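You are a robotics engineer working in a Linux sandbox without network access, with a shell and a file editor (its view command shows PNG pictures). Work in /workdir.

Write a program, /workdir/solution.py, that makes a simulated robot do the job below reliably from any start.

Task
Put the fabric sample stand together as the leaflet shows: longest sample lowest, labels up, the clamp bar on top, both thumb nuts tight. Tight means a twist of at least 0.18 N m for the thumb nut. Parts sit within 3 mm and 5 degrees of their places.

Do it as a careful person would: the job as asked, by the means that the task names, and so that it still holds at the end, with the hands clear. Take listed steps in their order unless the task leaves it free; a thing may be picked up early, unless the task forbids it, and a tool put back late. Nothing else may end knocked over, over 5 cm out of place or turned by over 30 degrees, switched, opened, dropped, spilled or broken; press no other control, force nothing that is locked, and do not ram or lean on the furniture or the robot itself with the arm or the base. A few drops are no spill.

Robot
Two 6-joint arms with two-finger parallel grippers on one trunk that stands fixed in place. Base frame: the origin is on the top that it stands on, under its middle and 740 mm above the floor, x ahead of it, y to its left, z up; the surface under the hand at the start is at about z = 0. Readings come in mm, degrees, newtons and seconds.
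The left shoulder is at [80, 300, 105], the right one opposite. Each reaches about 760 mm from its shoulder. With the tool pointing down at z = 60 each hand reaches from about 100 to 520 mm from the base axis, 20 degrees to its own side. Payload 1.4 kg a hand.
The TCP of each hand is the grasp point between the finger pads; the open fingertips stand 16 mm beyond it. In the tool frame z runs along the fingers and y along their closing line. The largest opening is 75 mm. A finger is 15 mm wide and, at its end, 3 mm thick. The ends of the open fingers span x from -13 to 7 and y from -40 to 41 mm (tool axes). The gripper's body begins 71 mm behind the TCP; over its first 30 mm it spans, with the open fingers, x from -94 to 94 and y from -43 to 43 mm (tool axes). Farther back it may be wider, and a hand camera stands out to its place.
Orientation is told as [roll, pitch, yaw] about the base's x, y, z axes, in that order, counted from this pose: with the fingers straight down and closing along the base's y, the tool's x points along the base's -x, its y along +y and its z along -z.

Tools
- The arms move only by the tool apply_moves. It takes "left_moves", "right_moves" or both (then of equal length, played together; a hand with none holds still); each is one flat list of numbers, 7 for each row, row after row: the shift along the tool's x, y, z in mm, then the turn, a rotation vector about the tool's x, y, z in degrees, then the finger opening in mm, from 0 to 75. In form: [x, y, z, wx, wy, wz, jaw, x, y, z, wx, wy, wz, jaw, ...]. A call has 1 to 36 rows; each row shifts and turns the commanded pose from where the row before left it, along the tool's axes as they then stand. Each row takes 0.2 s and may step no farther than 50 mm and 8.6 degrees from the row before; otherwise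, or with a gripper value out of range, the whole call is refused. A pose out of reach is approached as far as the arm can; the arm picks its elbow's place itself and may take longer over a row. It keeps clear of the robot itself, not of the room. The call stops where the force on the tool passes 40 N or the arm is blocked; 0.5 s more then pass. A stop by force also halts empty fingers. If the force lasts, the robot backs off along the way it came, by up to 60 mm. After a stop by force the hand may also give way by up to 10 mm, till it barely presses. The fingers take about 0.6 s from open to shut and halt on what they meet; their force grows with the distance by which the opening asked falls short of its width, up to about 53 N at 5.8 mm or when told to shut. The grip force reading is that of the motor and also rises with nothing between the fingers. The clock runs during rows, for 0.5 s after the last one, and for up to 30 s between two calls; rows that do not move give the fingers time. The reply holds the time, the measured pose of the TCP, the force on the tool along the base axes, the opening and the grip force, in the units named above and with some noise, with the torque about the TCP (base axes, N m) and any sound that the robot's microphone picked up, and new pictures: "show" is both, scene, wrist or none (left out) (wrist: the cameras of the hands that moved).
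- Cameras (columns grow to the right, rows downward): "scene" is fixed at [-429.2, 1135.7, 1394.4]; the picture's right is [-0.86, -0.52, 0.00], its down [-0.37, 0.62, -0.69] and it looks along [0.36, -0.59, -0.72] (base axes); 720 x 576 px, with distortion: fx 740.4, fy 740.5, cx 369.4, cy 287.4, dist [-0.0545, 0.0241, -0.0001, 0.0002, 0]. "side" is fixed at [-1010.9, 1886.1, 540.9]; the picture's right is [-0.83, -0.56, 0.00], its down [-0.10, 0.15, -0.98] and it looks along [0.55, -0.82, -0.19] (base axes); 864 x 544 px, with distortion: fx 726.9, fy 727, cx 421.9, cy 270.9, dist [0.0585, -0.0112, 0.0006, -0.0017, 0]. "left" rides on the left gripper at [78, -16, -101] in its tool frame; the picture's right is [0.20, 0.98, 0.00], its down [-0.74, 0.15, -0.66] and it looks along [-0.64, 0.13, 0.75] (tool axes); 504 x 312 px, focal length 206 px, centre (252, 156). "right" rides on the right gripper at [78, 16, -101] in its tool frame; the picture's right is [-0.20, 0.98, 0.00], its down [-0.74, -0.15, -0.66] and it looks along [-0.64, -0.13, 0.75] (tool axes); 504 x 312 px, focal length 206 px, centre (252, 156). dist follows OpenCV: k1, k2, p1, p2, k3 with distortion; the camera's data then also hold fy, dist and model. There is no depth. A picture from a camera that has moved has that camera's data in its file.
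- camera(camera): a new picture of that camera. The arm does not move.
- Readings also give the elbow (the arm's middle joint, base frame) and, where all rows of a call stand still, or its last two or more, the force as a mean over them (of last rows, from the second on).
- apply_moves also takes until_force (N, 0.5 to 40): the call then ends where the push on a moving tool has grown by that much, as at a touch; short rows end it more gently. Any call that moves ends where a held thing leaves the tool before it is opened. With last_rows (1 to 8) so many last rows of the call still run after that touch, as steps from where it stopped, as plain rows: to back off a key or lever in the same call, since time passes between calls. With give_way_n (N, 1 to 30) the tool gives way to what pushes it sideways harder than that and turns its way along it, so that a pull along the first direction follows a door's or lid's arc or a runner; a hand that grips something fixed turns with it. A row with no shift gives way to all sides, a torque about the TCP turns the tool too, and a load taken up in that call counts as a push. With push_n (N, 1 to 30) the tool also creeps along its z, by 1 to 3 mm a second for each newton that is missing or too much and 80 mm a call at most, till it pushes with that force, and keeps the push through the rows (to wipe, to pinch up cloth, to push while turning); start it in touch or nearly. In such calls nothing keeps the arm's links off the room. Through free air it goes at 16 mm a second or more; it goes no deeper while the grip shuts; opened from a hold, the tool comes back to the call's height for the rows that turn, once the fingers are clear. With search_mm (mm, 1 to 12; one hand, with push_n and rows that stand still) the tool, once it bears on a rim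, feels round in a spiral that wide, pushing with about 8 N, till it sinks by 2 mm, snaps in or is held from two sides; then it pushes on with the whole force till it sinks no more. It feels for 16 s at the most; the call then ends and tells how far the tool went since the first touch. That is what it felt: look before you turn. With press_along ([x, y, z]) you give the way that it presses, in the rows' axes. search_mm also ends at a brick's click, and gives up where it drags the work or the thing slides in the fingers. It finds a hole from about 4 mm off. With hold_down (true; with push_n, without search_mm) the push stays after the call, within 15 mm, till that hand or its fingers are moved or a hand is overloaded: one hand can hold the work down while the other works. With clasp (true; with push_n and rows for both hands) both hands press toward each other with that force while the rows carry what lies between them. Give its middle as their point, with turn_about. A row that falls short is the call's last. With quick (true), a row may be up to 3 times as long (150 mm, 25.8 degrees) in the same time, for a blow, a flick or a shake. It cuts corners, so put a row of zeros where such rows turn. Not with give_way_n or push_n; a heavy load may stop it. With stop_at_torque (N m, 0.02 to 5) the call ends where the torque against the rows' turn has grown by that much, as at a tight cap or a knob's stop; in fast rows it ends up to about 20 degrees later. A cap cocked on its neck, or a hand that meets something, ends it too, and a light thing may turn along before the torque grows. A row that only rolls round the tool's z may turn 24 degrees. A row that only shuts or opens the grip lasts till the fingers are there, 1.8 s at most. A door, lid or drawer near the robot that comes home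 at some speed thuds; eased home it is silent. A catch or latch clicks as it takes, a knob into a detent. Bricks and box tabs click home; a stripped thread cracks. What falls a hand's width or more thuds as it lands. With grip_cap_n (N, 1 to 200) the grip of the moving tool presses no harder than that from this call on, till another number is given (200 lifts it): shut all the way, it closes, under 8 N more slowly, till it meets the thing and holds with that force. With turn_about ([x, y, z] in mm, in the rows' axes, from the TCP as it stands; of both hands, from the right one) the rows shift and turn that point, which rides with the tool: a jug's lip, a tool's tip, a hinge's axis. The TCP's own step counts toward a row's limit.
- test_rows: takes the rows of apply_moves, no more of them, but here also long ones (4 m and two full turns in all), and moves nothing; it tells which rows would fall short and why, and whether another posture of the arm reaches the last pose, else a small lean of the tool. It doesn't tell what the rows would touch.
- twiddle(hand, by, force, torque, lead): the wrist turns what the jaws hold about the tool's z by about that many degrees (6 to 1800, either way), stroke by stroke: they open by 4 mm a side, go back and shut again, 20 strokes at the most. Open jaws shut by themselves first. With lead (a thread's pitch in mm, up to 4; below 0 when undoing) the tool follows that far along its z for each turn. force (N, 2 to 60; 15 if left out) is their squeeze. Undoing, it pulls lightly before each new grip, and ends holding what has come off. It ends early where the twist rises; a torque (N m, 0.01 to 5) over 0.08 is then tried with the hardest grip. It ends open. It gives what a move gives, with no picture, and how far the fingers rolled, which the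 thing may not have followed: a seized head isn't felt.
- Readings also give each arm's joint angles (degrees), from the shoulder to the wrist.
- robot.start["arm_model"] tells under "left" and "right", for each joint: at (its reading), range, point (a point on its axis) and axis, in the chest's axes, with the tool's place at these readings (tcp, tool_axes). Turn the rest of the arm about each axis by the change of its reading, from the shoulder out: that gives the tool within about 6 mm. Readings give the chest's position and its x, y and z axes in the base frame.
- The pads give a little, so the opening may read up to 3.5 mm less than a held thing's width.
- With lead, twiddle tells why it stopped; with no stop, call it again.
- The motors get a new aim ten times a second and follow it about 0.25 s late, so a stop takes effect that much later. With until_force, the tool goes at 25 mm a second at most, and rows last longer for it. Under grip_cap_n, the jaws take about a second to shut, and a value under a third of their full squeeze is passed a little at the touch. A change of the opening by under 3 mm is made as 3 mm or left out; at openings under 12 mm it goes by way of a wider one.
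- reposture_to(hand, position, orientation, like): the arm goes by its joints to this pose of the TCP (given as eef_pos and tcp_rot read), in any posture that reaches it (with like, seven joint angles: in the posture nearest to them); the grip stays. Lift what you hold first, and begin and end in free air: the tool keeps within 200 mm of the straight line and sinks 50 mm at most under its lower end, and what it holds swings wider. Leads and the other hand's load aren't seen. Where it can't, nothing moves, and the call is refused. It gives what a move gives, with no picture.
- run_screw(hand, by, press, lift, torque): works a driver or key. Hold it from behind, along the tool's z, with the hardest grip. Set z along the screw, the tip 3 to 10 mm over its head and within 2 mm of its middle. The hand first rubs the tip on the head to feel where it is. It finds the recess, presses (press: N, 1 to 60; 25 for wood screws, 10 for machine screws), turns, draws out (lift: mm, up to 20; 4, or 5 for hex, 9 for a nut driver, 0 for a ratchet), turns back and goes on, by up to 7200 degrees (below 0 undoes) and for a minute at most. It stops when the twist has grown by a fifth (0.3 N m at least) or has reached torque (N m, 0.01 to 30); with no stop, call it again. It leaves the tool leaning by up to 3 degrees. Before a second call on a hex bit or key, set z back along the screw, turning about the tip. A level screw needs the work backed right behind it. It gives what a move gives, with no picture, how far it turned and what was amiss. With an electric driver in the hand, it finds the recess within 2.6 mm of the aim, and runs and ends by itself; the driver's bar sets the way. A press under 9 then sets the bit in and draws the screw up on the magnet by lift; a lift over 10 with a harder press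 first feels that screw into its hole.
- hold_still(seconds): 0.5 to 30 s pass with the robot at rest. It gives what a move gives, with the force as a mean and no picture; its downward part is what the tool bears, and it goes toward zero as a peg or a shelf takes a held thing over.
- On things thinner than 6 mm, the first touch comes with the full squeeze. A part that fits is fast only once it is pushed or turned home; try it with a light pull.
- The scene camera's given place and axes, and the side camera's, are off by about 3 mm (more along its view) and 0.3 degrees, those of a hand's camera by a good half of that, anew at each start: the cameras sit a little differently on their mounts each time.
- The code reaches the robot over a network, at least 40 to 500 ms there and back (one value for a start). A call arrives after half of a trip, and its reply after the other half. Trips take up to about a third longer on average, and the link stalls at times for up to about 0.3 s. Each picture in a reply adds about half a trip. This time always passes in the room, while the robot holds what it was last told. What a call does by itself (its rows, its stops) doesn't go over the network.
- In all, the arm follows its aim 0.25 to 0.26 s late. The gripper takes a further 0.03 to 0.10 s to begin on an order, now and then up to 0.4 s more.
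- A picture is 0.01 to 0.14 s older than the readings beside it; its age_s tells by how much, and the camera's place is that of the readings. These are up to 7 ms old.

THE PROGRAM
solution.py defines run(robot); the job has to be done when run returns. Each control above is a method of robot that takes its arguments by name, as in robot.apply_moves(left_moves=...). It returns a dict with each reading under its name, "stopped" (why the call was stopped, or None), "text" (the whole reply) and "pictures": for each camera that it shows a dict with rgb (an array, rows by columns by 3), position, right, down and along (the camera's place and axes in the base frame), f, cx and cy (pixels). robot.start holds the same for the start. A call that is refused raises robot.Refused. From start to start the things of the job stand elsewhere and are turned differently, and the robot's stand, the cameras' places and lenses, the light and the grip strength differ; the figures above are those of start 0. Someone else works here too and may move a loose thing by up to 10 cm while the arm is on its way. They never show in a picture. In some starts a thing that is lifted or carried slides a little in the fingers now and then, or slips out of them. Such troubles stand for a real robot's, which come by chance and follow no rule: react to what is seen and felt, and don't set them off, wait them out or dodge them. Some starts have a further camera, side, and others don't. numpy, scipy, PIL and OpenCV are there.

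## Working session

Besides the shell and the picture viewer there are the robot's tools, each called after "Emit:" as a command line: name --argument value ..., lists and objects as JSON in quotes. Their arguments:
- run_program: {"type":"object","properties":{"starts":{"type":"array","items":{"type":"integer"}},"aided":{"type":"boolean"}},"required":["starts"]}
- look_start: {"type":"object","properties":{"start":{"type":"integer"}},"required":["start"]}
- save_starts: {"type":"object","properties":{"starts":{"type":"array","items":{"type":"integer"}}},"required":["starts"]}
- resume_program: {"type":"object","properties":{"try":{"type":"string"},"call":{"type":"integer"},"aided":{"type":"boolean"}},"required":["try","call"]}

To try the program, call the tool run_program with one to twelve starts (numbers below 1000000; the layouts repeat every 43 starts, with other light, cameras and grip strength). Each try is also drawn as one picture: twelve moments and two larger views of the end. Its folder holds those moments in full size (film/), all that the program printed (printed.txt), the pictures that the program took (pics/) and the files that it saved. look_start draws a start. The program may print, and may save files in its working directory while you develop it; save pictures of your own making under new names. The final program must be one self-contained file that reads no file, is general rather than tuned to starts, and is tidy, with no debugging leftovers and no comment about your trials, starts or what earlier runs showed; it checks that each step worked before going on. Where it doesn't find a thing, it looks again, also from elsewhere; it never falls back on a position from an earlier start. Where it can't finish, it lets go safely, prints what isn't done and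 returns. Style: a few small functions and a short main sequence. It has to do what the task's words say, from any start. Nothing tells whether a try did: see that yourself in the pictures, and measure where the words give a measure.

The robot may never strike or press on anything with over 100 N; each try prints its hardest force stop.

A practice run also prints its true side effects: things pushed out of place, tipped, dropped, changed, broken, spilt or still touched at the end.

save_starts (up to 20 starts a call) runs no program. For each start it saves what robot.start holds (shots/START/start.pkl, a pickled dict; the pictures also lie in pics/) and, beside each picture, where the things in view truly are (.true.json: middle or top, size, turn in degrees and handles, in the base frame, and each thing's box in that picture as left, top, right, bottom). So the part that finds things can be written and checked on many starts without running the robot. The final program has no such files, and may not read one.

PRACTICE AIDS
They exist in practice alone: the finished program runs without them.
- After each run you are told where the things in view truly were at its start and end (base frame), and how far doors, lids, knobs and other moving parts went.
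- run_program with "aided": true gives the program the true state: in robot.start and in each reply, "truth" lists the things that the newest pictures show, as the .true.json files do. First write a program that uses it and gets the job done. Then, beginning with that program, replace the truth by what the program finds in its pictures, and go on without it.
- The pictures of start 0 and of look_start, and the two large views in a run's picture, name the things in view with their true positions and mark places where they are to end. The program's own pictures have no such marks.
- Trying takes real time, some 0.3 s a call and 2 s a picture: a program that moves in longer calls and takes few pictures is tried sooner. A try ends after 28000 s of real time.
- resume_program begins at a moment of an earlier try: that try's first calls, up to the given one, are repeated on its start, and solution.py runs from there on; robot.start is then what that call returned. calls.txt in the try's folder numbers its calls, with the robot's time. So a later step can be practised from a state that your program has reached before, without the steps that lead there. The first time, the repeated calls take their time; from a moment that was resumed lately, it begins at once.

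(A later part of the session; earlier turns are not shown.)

Emit:
run_program --starts '[636,679,722,620,624,642,628,630,639,640,616,603]'

```text
start 636: the program ran to its end; ended at 1362 s after 702 calls; force stops 0; side effects: none; picture: runs/048_start636/film.png
truly, at the start (base frame, mm): fabric sample middle [543.0, -311.0, 4.0], turned -45.0 degrees; fabric sample middle [214.0, -127.0, 4.0], turned 138.0 degrees; fabric sample middle [141.0, 204.0, 4.0], turned 143.0 degrees; fabric sample middle [513.0, -209.0, 4.0], turned -50.0 degrees; fabric sample middle [221.0, 53.0, 4.0], turned -73.0 degrees; fabric sample middle [805.0, -216.0, 4.0], turned 179.0 degrees; fabric sample middle [296.0, -477.0, 4.0], turned 45.0 degrees; clamp bar middle [661.0, -429.0, 5.0], turned 172.0 degrees; thumb nut middle [95.0, -51.0, 9.0], turned 113.0 degrees; thumb nut middle [329.0, 16.0, 9.0], turned 79.0 degrees; sample stand leaflet middle [586.0, 71.0, 133.0], turned -42.0 degrees; sample stand foot middle [385.0, -152.0, 49.0], turned -45.0 degrees
truly, at the end (base frame, mm): fabric sample middle [382.0, -152.0, 24.0], turned -43.0 degrees; fabric sample middle [389.0, -145.0, 32.0], turned -43.0 degrees; fabric sample middle [397.0, -137.0, 40.0], turned -43.0 degrees; fabric sample middle [403.0, -129.0, 48.0], turned -44.0 degrees; fabric sample middle [411.0, -121.0, 56.0], turned -44.0 degrees; fabric sample middle [418.0, -114.0, 64.0], turned -43.0 degrees; fabric sample middle [426.0, -106.0, 72.0], turned -44.0 degrees; clamp bar middle [433.0, -98.0, 81.0], turned -44.0 degrees; thumb nut middle [414.0, -119.0, 94.0], turned -66.0 degrees; thumb nut middle [454.0, -77.0, 94.0], turned 20.0 degrees; sample stand foot middle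 [384.0, -149.0, 49.0], turned -44.0 degrees; sample stand leaflet middle [586.0, 71.0, 133.0], turned -42.0 degrees
the clamp bar has been moved
The stand is put together and both thumb nuts are tight.

start 679: the program ran to its end; ended at 1648 s after 798 calls; force stops 0; side effects: none; picture: runs/048_start679/film.png
truly, at the start (base frame, mm): fabric sample middle [543.0, -311.0, 4.0], turned -45.0 degrees; fabric sample middle [214.0, -127.0, 4.0], turned 138.0 degrees; fabric sample middle [141.0, 204.0, 4.0], turned 143.0 degrees; fabric sample middle [513.0, -209.0, 4.0], turned -50.0 degrees; fabric sample middle [221.0, 53.0, 4.0], turned -73.0 degrees; fabric sample middle [805.0, -216.0, 4.0], turned 179.0 degrees; fabric sample middle [296.0, -477.0, 4.0], turned 45.0 degrees; clamp bar middle [661.0, -429.0, 5.0], turned 172.0 degrees; thumb nut middle [95.0, -51.0, 9.0], turned 113.0 degrees; thumb nut middle [329.0, 16.0, 9.0], turned 79.0 degrees; sample stand leaflet middle [586.0, 71.0, 133.0], turned -42.0 degrees; sample stand foot middle [385.0, -152.0, 49.0], turned -45.0 degrees
truly, at the end (base frame, mm): fabric sample middle [382.0, -151.0, 24.0], turned -43.0 degrees; fabric sample middle [389.0, -144.0, 32.0], turned -43.0 degrees; fabric sample middle [396.0, -136.0, 40.0], turned -44.0 degrees; fabric sample middle [404.0, -129.0, 48.0], turned -43.0 degrees; fabric sample middle [411.0, -122.0, 56.0], turned -43.0 degrees; fabric sample middle [418.0, -114.0, 64.0], turned -43.0 degrees; fabric sample middle [425.0, -106.0, 72.0], turned -44.0 degrees; clamp bar middle [433.0, -98.0, 81.0], turned -43.0 degrees; thumb nut middle [413.0, -119.0, 94.0], turned -66.0 degrees; thumb nut middle [453.0,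 -77.0, 94.0], turned 20.0 degrees; sample stand foot middle [384.0, -149.0, 49.0], turned -44.0 degrees; model trunk middle [-103.0, 491.0, 16.0], turned -45.0 degrees; sample stand leaflet middle [586.0, 71.0, 133.0], turned -42.0 degrees
the clamp bar has been moved
the fingers didn't close on the second thumb nut as they should
The stand is put together and both thumb nuts are tight.

start 722: the program ran to its end; ended at 1653 s after 821 calls; force stops 0; side effects: none; picture: runs/048_start722/film.png
truly, at the start (base frame, mm): fabric sample middle [543.0, -311.0, 4.0], turned -45.0 degrees; fabric sample middle [214.0, -127.0, 4.0], turned 138.0 degrees; fabric sample middle [141.0, 204.0, 4.0], turned 143.0 degrees; fabric sample middle [513.0, -209.0, 4.0], turned -50.0 degrees; fabric sample middle [221.0, 53.0, 4.0], turned -73.0 degrees; fabric sample middle [805.0, -216.0, 4.0], turned 179.0 degrees; fabric sample middle [296.0, -477.0, 4.0], turned 45.0 degrees; clamp bar middle [661.0, -429.0, 5.0], turned 172.0 degrees; thumb nut middle [95.0, -51.0, 9.0], turned 113.0 degrees; thumb nut middle [329.0, 16.0, 9.0], turned 79.0 degrees; sample stand leaflet middle [586.0, 71.0, 133.0], turned -42.0 degrees; sample stand foot middle [385.0, -152.0, 49.0], turned -45.0 degrees
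truly, at the end (base frame, mm): fabric sample middle [383.0, -152.0, 24.0], turned -43.0 degrees; fabric sample middle [392.0, -144.0, 32.0], turned -43.0 degrees; fabric sample middle [398.0, -137.0, 40.0], turned -43.0 degrees; fabric sample middle [405.0, -129.0, 48.0], turned -44.0 degrees; fabric sample middle [412.0, -121.0, 56.0], turned -43.0 degrees; fabric sample middle [419.0, -113.0, 64.0], turned -43.0 degrees; fabric sample middle [427.0, -106.0, 72.0], turned -43.0 degrees; clamp bar middle [434.0, -98.0, 81.0], turned -44.0 degrees; thumb nut middle [414.0, -119.0, 94.0], turned -87.0 degrees; thumb nut middle [454.0, -77.0, 94.0], turned -3.0 degrees; sample stand foot middle [385.0, -149.0, 49.0], turned -44.0 degrees; model trunk middle [-103.0, 491.0, 16.0], turned -45.0 degrees; model fireplace wall middle [-126.0, 616.0, 58.0], turned -45.0 degrees
the green sample isn't where it was
the clamp bar has been moved
The stand is put together and both thumb nuts are tight.

start 620: the program ran to its end; ended at 1296 s after 680 calls; force stops 0; side effects: none; picture: runs/048_start620/film.png
truly, at the start (base frame, mm): fabric sample middle [577.0, -300.0, 4.0], turned -43.0 degrees; fabric sample middle [335.0, 10.0, 4.0], turned -34.0 degrees; fabric sample middle [191.0, 181.0, 4.0], turned 107.0 degrees; fabric sample middle [528.0, -171.0, 4.0], turned -51.0 degrees; fabric sample middle [264.0, 79.0, 4.0], turned -40.0 degrees; fabric sample middle [771.0, -252.0, 4.0], turned 117.0 degrees; fabric sample middle [349.0, -549.0, 4.0], turned -20.0 degrees; clamp bar middle [254.0, -346.0, 5.0], turned -159.0 degrees; thumb nut middle [148.0, -143.0, 9.0], turned 100.0 degrees; thumb nut middle [175.0, -42.0, 9.0],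 turned -142.0 degrees; sample stand foot middle [385.0, -152.0, 49.0], turned -45.0 degrees; sample stand leaflet middle [561.0, 125.0, 133.0], turned -44.0 degrees
truly, at the end (base frame, mm): fabric sample middle [384.0, -152.0, 24.0], turned -43.0 degrees; fabric sample middle [391.0, -145.0, 32.0], turned -43.0 degrees; fabric sample middle [397.0, -136.0, 40.0], turned -44.0 degrees; fabric sample middle [405.0, -130.0, 48.0], turned -44.0 degrees; fabric sample middle [412.0, -121.0, 56.0], turned -44.0 degrees; fabric sample middle [420.0, -114.0, 64.0], turned -43.0 degrees; fabric sample middle [427.0, -106.0, 72.0], turned -43.0 degrees; clamp bar middle [435.0, -98.0, 81.0], turned -43.0 degrees; thumb nut middle [414.0, -119.0, 94.0], turned 63.0 degrees; thumb nut middle [455.0, -78.0, 94.0], turned 141.0 degrees; sample stand foot middle [385.0, -149.0, 49.0], turned -44.0 degrees; sample stand leaflet middle [561.0, 125.0, 133.0], turned -44.0 degrees; model trunk middle [-103.0, 491.0, 16.0], turned -45.0 degrees
the teal sample isn't where it was
The stand is put together and both thumb nuts are tight.

start 624: the program ran to its end; ended at 1300 s after 683 calls; force stops 0; side effects: none; picture: runs/048_start624/film.png
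truly, at the start (base frame, mm): fabric sample middle [315.0, -418.0, 4.0], turned -78.0 degrees; fabric sample middle [326.0, -56.0, 4.0], turned 83.0 degrees; fabric sample middle [167.0, 62.0, 4.0], turned 109.0 degrees; fabric sample middle [414.0, -301.0, 4.0], turned 79.0 degrees; fabric sample middle [422.0, 85.0, 4.0], turned -82.0 degrees; fabric sample middle [521.0, -565.0, 4.0], turned 138.0 degrees; fabric sample middle [246.0, -608.0, 4.0], turned -119.0 degrees; clamp bar middle [238.0, -312.0, 5.0], turned -81.0 degrees; thumb nut middle [148.0, -74.0, 9.0], turned -166.0 degrees; thumb nut middle [490.0, -93.0, 9.0], turned -127.0 degrees; sample stand foot middle [365.0, -180.0, 49.0], turned -90.0 degrees; sample stand leaflet middle [670.0, -216.0, 133.0], turned -95.0 degrees; model trunk middle [475.0, 620.0, 16.0], turned -90.0 degrees
truly, at the end (base frame, mm): fabric sample middle [361.0, -179.0, 24.0], turned -89.0 degrees; fabric sample middle [371.0, -179.0, 32.0], turned -89.0 degrees; fabric sample middle [382.0, -179.0, 40.0], turned -89.0 degrees; fabric sample middle [393.0, -179.0, 48.0], turned -89.0 degrees; fabric sample middle [403.0, -178.0, 56.0], turned -89.0 degrees; fabric sample middle [414.0, -178.0, 64.0], turned -89.0 degrees; fabric sample middle [424.0, -178.0, 72.0], turned -89.0 degrees; clamp bar middle [435.0, -178.0, 81.0], turned -89.0 degrees; thumb nut middle [464.0, -178.0, 94.0], turned 77.0 degrees; thumb nut middle [406.0, -178.0, 94.0], turned -162.0 degrees; sample stand foot middle [364.0, -179.0, 49.0], turned -90.0 degrees
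the beige sample has been moved
The stand is put together and both thumb nuts are tight.

start 642: the program ran to its end; ended at 1342 s after 652 calls; force stops 0; side effects: none; picture: runs/048_start642/film.png
truly, at the start (base frame, mm): fabric sample middle [628.0, -226.0, 4.0], turned 136.0 degrees; fabric sample middle [281.0, -5.0, 4.0], turned -42.0 degrees; fabric sample middle [130.0, 158.0, 4.0], turned -22.0 degrees; fabric sample middle [539.0, -135.0, 4.0], turned -27.0 degrees; fabric sample middle [253.0, 80.0, 4.0], turned -46.0 degrees; fabric sample middle [781.0, -271.0, 4.0], turned 36.0 degrees; fabric sample middle [440.0, -470.0, 4.0], turned -131.0 degrees; clamp bar middle [254.0, -250.0, 5.0], turned -51.0 degrees; thumb nut middle [199.0, -172.0, 9.0], turned -51.0 degrees; thumb nut middle [397.0, 139.0, 9.0], turned 58.0 degrees; sample stand foot middle [385.0, -81.0, 49.0], turned -45.0 degrees; sample stand leaflet middle [607.0, 141.0, 133.0], turned -45.0 degrees
truly, at the end (base frame, mm): fabric sample middle [383.0, -83.0, 24.0], turned -45.0 degrees; fabric sample middle [392.0, -76.0, 32.0], turned -45.0 degrees; fabric sample middle [398.0, -68.0, 40.0], turned -45.0 degrees; fabric sample middle [406.0, -61.0, 48.0], turned -45.0 degrees; fabric sample middle [413.0, -54.0, 56.0], turned -45.0 degrees; fabric sample middle [420.0, -46.0, 64.0], turned -45.0 degrees; fabric sample middle [428.0, -39.0, 72.0], turned -45.0 degrees; clamp bar middle [436.0, -32.0, 81.0], turned -45.0 degrees; thumb nut middle [457.0, -10.0, 94.0], turned -70.0 degrees; thumb nut middle [416.0, -51.0, 94.0], turned -6.0 degrees; model trunk middle [-103.0, 562.0, 16.0], turned -45.0 degrees; model fireplace wall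 middle [-126.0, 687.0, 58.0], turned -45.0 degrees; model tree middle [-198.0, 467.0, 32.0], turned -45.0 degrees
the beige sample has been moved
The stand is put together and both thumb nuts are tight.

start 628: the program ran to its end; ended at 1418 s after 724 calls; force stops 0; side effects: none; picture: runs/048_start628/film.png
truly, at the start (base frame, mm): fabric sample middle [383.0, -424.0, 4.0], turned -93.0 degrees; fabric sample middle [336.0, -79.0, 4.0], turned -95.0 degrees; fabric sample middle [366.0, 240.0, 4.0], turned 160.0 degrees; fabric sample middle [379.0, -326.0, 4.0], turned -104.0 degrees; fabric sample middle [300.0, 68.0, 4.0], turned -104.0 degrees; fabric sample middle [477.0, -534.0, 4.0], turned -73.0 degrees; fabric sample middle [124.0, -472.0, 4.0], turned -94.0 degrees; clamp bar middle [175.0, -312.0, 5.0], turned -50.0 degrees; thumb nut middle [138.0, -138.0, 9.0], turned 5.0 degrees; thumb nut middle [544.0, -88.0, 9.0], turned 156.0 degrees; sample stand foot middle [365.0, -180.0, 49.0], turned -90.0 degrees; sample stand leaflet middle [682.0, -146.0, 133.0], turned -89.0 degrees; model trunk middle [475.0, 620.0, 16.0], turned -90.0 degrees
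truly, at the end (base frame, mm): fabric sample middle [360.0, -179.0, 24.0], turned -89.0 degrees; fabric sample middle [371.0, -179.0, 32.0], turned -89.0 degrees; fabric sample middle [382.0, -179.0, 40.0], turned -89.0 degrees; fabric sample middle [392.0, -178.0, 48.0], turned -90.0 degrees; fabric sample middle [403.0, -178.0, 56.0], turned -89.0 degrees; fabric sample middle [413.0, -178.0, 64.0], turned -89.0 degrees; fabric sample middle [424.0, -179.0, 72.0], turned -89.0 degrees; clamp bar middle [436.0, -178.0, 81.0], turned -89.0 degrees; thumb nut middle [464.0, -178.0, 94.0], turned -45.0 degrees; thumb nut middle [406.0, -178.0, 94.0], turned 107.0 degrees; sample stand foot middle [364.0, -179.0, 49.0], turned -90.0 degrees
the green sample has been moved
The stand is put together and both thumb nuts are tight.

start 630: the program ran to its end; ended at 1261 s after 681 calls; force stops 0; side effects: none; picture: runs/048_start630/film.png
truly, at the start (base frame, mm): fabric sample middle [190.0, -445.0, 4.0], turned 93.0 degrees; fabric sample middle [384.0, -33.0, 4.0], turned -92.0 degrees; fabric sample middle [422.0, 110.0, 4.0], turned -95.0 degrees; fabric sample middle [447.0, -278.0, 4.0], turned -85.0 degrees; fabric sample middle [174.0, 127.0, 4.0], turned 153.0 degrees; fabric sample middle [454.0, -516.0, 4.0], turned -47.0 degrees; fabric sample middle [263.0, -587.0, 4.0], turned 81.0 degrees; clamp bar middle [199.0, -285.0, 5.0], turned -98.0 degrees; thumb nut middle [267.0, 114.0, 9.0], turned -77.0 degrees; thumb nut middle [539.0, -61.0, 9.0], turned -11.0 degrees; sample stand foot middle [365.0, -180.0, 49.0], turned -90.0 degrees; sample stand leaflet middle [679.0, -186.0, 133.0], turned -92.0 degrees; model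 tree middle [340.0, 620.0, 32.0], turned -90.0 degrees; model trunk middle [475.0, 620.0, 16.0], turned -90.0 degrees; model armchair middle [255.0, 620.0, 26.0], turned -90.0 degrees; model side table middle [340.0, 705.0, 23.0], turned -90.0 degrees
truly, at the end (base frame, mm): fabric sample middle [361.0, -179.0, 24.0], turned -89.0 degrees; fabric sample middle [371.0, -179.0, 32.0], turned -90.0 degrees; fabric sample middle [382.0, -179.0, 40.0], turned -90.0 degrees; fabric sample middle [392.0, -179.0, 48.0], turned -90.0 degrees; fabric sample middle [403.0, -179.0, 56.0], turned -90.0 degrees; fabric sample middle [413.0, -179.0, 64.0], turned -90.0 degrees; fabric sample middle [424.0, -178.0, 72.0], turned -89.0 degrees; clamp bar middle [435.0, -179.0, 81.0], turned -89.0 degrees; thumb nut middle [464.0, -179.0, 94.0], turned -168.0 degrees; thumb nut middle [406.0, -179.0, 94.0], turned -74.0 degrees; model armchair middle [255.0, 620.0, 26.0], turned -90.0 degrees; model tree middle [340.0, 620.0, 32.0], turned -90.0 degrees; model side table middle [340.0, 705.0, 23.0], turned -90.0 degrees; model coffee table middle [255.0, 755.0, 20.0], turned -90.0 degrees; model trunk middle [475.0, 620.0, 16.0], turned -90.0 degrees; sample stand foot middle [364.0, -179.0, 49.0], turned -90.0 degrees
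the red sample isn't where it was
The stand is put together and both thumb nuts are tight.

start 639: the program ran to its end; ended at 1297 s after 730 calls; force stops 0; side effects: none; picture: runs/048_start639/film.png
truly, at the start (base frame, mm): fabric sample middle [401.0, -203.0, 4.0], turned -92.0 degrees; fabric sample middle [379.0, 137.0, 4.0], turned -96.0 degrees; fabric sample middle [531.0, 399.0, 4.0], turned 97.0 degrees; fabric sample middle [453.0, -109.0, 4.0], turned -92.0 degrees; fabric sample middle [428.0, 233.0, 4.0], turned -79.0 degrees; fabric sample middle [535.0, -357.0, 4.0], turned 104.0 degrees; fabric sample middle [259.0, -340.0, 4.0], turned -28.0 degrees; clamp bar middle [196.0, -199.0, 5.0], turned -133.0 degrees; thumb nut middle [544.0, 92.0, 9.0], turned -90.0 degrees; thumb nut middle [127.0, 241.0, 9.0], turned -11.0 degrees; sample stand foot middle [365.0, 20.0, 49.0], turned -90.0 degrees; sample stand leaflet middle [685.0, 10.0, 133.0], turned -91.0 degrees
truly, at the end (base frame, mm): fabric sample middle [363.0, 23.0, 24.0], turned -89.0 degrees; fabric sample middle [374.0, 23.0, 32.0], turned -89.0 degrees; fabric sample middle [384.0, 23.0, 40.0], turned -89.0 degrees; fabric sample middle [395.0, 23.0, 48.0], turned -89.0 degrees; fabric sample middle [406.0, 23.0, 56.0], turned -89.0 degrees; fabric sample middle [417.0, 24.0, 64.0], turned -89.0 degrees; fabric sample middle [426.0, 24.0, 72.0], turned -89.0 degrees; clamp bar middle [438.0, 23.0, 81.0], turned -89.0 degrees; thumb nut middle [409.0, 24.0, 94.0], turned -161.0 degrees; thumb nut middle [467.0, 25.0, 94.0], turned 55.0 degrees; model armchair middle [255.0, 820.0, 26.0], turned -90.0 degrees; model tree middle [340.0, 820.0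, 32.0], turned -90.0 degrees
the fingers didn't close on the yellow sample as they should
the yellow sample has been moved
The stand is put together and both thumb nuts are tight.

start 640: the program ran to its end; ended at 1534 s after 724 calls; force stops 0; side effects: none; picture: runs/048_start640/film.png
truly, at the start (base frame, mm): fabric sample middle [324.0, -348.0, 4.0], turned -94.0 degrees; fabric sample middle [342.0, 84.0, 4.0], turned -90.0 degrees; fabric sample middle [218.0, 297.0, 4.0], turned 158.0 degrees; fabric sample middle [434.0, -240.0, 4.0], turned 96.0 degrees; fabric sample middle [413.0, 189.0, 4.0], turned -68.0 degrees; fabric sample middle [339.0, -501.0, 4.0], turned -166.0 degrees; fabric sample middle [148.0, -409.0, 4.0], turned -172.0 degrees; clamp bar middle [197.0, -201.0, 5.0], turned -97.0 degrees; thumb nut middle [521.0, 272.0, 9.0], turned 0.0 degrees; thumb nut middle [555.0, 220.0, 9.0], turned -157.0 degrees; sample stand foot middle [365.0, -80.0, 49.0], turned -90.0 degrees; sample stand leaflet middle [679.0, -80.0, 133.0], turned -90.0 degrees; model trunk middle [475.0, 720.0, 16.0], turned -90.0 degrees
truly, at the end (base frame, mm): fabric sample middle [360.0, -80.0, 24.0], turned -89.0 degrees; fabric sample middle [372.0, -80.0, 32.0], turned -89.0 degrees; fabric sample middle [381.0, -80.0, 40.0], turned -89.0 degrees; fabric sample middle [392.0, -80.0, 48.0], turned -89.0 degrees; fabric sample middle [404.0, -79.0, 56.0], turned -89.0 degrees; fabric sample middle [413.0, -79.0, 64.0], turned -89.0 degrees; fabric sample middle [423.0, -79.0, 72.0], turned -89.0 degrees; clamp bar middle [435.0, -79.0, 81.0], turned -89.0 degrees; thumb nut middle [464.0, -79.0, 94.0], turned -80.0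 degrees; thumb nut middle [406.0, -79.0, 94.0], turned 121.0 degrees; sample stand foot middle [364.0, -79.0, 49.0], turned -90.0 degrees
The stand is put together and both thumb nuts are tight.

start 616: the program ran to its end; ended at 1675 s after 771 calls; force stops 0; side effects: none; picture: runs/048_start616/film.png
truly, at the start (base frame, mm): fabric sample middle [353.0, -576.0, 4.0], turned 169.0 degrees; fabric sample middle [133.0, -122.0, 4.0], turned 23.0 degrees; fabric sample middle [341.0, 235.0, 4.0], turned -59.0 degrees; fabric sample middle [423.0, -354.0, 4.0], turned -74.0 degrees; fabric sample middle [382.0, -3.0, 4.0], turned 74.0 degrees; fabric sample middle [484.0, -621.0, 4.0], turned -139.0 degrees; fabric sample middle [125.0, -422.0, 4.0], turned -8.0 degrees; clamp bar middle [213.0, -298.0, 5.0], turned 74.0 degrees; thumb nut middle [447.0, 94.0, 9.0], turned 107.0 degrees; thumb nut middle [249.0, 123.0, 9.0], turned -81.0 degrees; model tree middle [340.0, 620.0, 32.0], turned -90.0 degrees; model trunk middle [475.0, 620.0, 16.0], turned -90.0 degrees; model armchair middle [255.0, 620.0, 26.0], turned -90.0 degrees; sample stand foot middle [365.0, -180.0, 49.0], turned -90.0 degrees; model side table middle [340.0, 705.0, 23.0], turned -90.0 degrees
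truly, at the end (base frame, mm): fabric sample middle [361.0, -179.0, 24.0], turned -89.0 degrees; fabric sample middle [372.0, -179.0, 32.0], turned -89.0 degrees; fabric sample middle [382.0, -178.0, 40.0], turned -89.0 degrees; fabric sample middle [392.0, -179.0, 48.0], turned -89.0 degrees; fabric sample middle [403.0, -178.0, 56.0], turned -89.0 degrees; fabric sample middle [413.0, -178.0, 64.0], turned -89.0 degrees; fabric sample middle [424.0, -178.0, 72.0], turned -89.0 degrees; clamp bar middle [436.0, -178.0, 81.0], turned 92.0 degrees; thumb nut middle [464.0, -178.0, 94.0], turned 37.0 degrees; thumb nut middle [406.0, -178.0, 94.0], turned -172.0 degrees; model armchair middle [255.0, 620.0, 26.0], turned -90.0 degrees; model tree middle [340.0, 620.0, 32.0], turned -90.0 degrees; model side table middle [340.0, 705.0, 23.0], turned -90.0 degrees; model coffee table middle [255.0, 755.0, 20.0], turned -90.0 degrees; sample stand foot middle [364.0, -179.0, 49.0], turned -89.0 degrees; model trunk middle [475.0, 620.0, 16.0], turned -90.0 degrees
the red sample has been moved
The stand is put together and both thumb nuts are tight.

start 603: the program ran to its end; ended at 1472 s after 805 calls; force stops 0; side effects: none; picture: runs/048_start603/film.png
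truly, at the start (base frame, mm): fabric sample middle [307.0, -271.0, 4.0], turned -85.0 degrees; fabric sample middle [313.0, 112.0, 4.0], turned -84.0 degrees; fabric sample middle [296.0, 357.0, 4.0], turned -126.0 degrees; fabric sample middle [466.0, -163.0, 4.0], turned 105.0 degrees; fabric sample middle [429.0, 213.0, 4.0], turned -80.0 degrees; fabric sample middle [154.0, -409.0, 4.0], turned -164.0 degrees; fabric sample middle [508.0, -434.0, 4.0], turned 69.0 degrees; clamp bar middle [276.0, -180.0, 5.0], turned 106.0 degrees; thumb nut middle [102.0, 182.0, 9.0], turned 171.0 degrees; thumb nut middle [502.0, 55.0, 9.0], turned 63.0 degrees; sample stand foot middle [365.0, -30.0, 49.0], turned -90.0 degrees; sample stand leaflet middle [686.0, -22.0, 133.0], turned -89.0 degrees
truly, at the end (base frame, mm): fabric sample middle [362.0, -29.0, 24.0], turned -90.0 degrees; fabric sample middle [371.0, -28.0, 32.0], turned -90.0 degrees; fabric sample middle [383.0, -29.0, 40.0], turned -89.0 degrees; fabric sample middle [394.0, -28.0, 48.0], turned -89.0 degrees; fabric sample middle [403.0, -28.0, 56.0], turned -89.0 degrees; fabric sample middle [414.0, -28.0, 64.0], turned -90.0 degrees; fabric sample middle [425.0, -28.0, 72.0], turned -89.0 degrees; clamp bar middle [436.0, -28.0, 81.0], turned 91.0 degrees; thumb nut middle [407.0, -28.0, 94.0], turned 33.0 degrees; thumb nut middle [465.0, -28.0, 94.0], turned 20.0 degrees; model trunk middle [475.0, 770.0, 16.0], turned -90.0 degrees
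the second thumb nut isn't where it was
The stand is put together and both thumb nuts are tight.
```

```bash
cd /workdir; ls; ls runs | tail -20; wc -l solution.py; cmp solution.py solution_clean_0112.txt && echo same
```

```text
__pycache__
build.py
ck
dev.py
devlog.py
kin.py
lib.py
pics
runs
shots
solution.py
solution_clean_0112.txt
solution_clean_1710.txt
solution_clean_1900.txt
src
src_bak_0035
src_bak_0112
src_bak_1005
src_bak_1130
src_bak_1300
src_bak_1445
src_bak_1600
src_bak_1710
src_bak_1900
src_bak_2030
src_bak_2215
src_bak_2310
src_bak_2335
start0
t
v
vis.py
x
047_start292
047_start335
047_start378
047_start421
047_start464
047_start507
047_start550
047_start593
048_start603
048_start616
048_start620
048_start624
048_start628
048_start630
048_start636
048_start639
048_start640
048_start642
048_start679
048_start722
2063 solution.py
same
```

View /workdir/runs/048_start679/film.png

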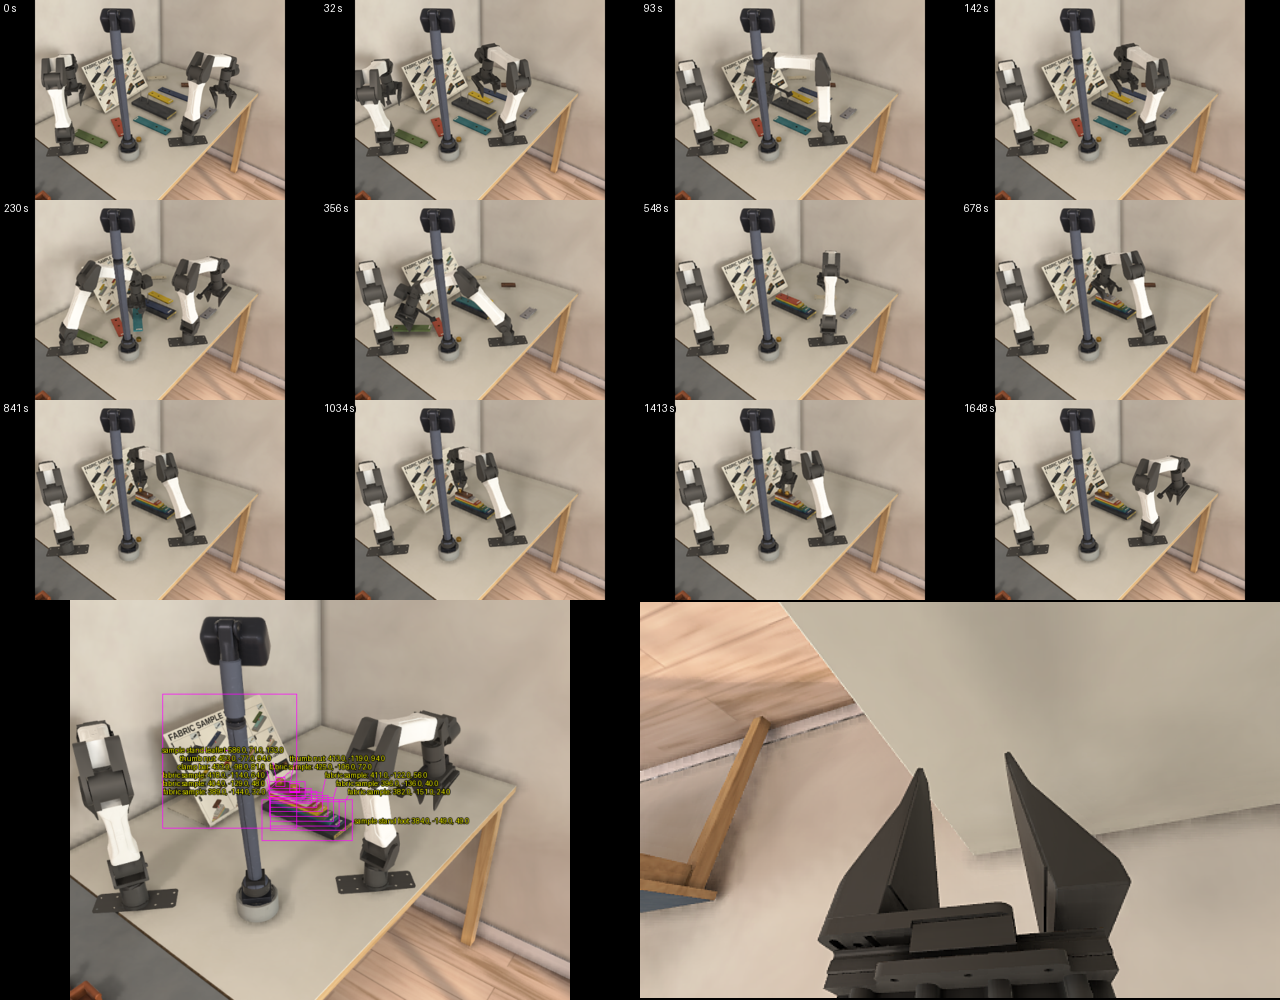

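```bash
cd /workdir; cat runs/048_start679/printed.txt; ls runs/048_start679; ls runs | sed 's/.*start//' | sort -n | uniq | tr '\n' ' '
```

```text
the clamp bar has been moved
the fingers didn't close on the second thumb nut as they should
The stand is put together and both thumb nuts are tight.
calls.txt
film
film.png
pics
printed.txt
solution.py
0 43 44 134 138 141 143 147 148 151 157 158 163 166 169 177 184 190 216 217 218 219 221 222 223 225 233 237 249 255 259 262 264 270 272 276 284 286 292 295 296 298 302 315 319 323 327 328 329 332 335 338 339 341 346 349 352 354 358 361 365 369 373 378 380 381 388 392 401 405 409 413 415 421 424 425 427 464 467 473 475 476 477 479 480 481 482 483 484 485 486 487 488 489 490 491 492 493 494 495 496 500 501 502 503 504 505 506 507 508 509 510 511 512 513 514 515 517 520 521 524 527 530 533 534 538 540 541 542 543 544 546 547 548 549 550 551 552 553 554 555 556 557 558 559 560 561 563 564 565 567 569 571 573 574 577 581 585 587 588 593 594 596 603 616 620 624 628 630 636 639 640 642 679 722 
```

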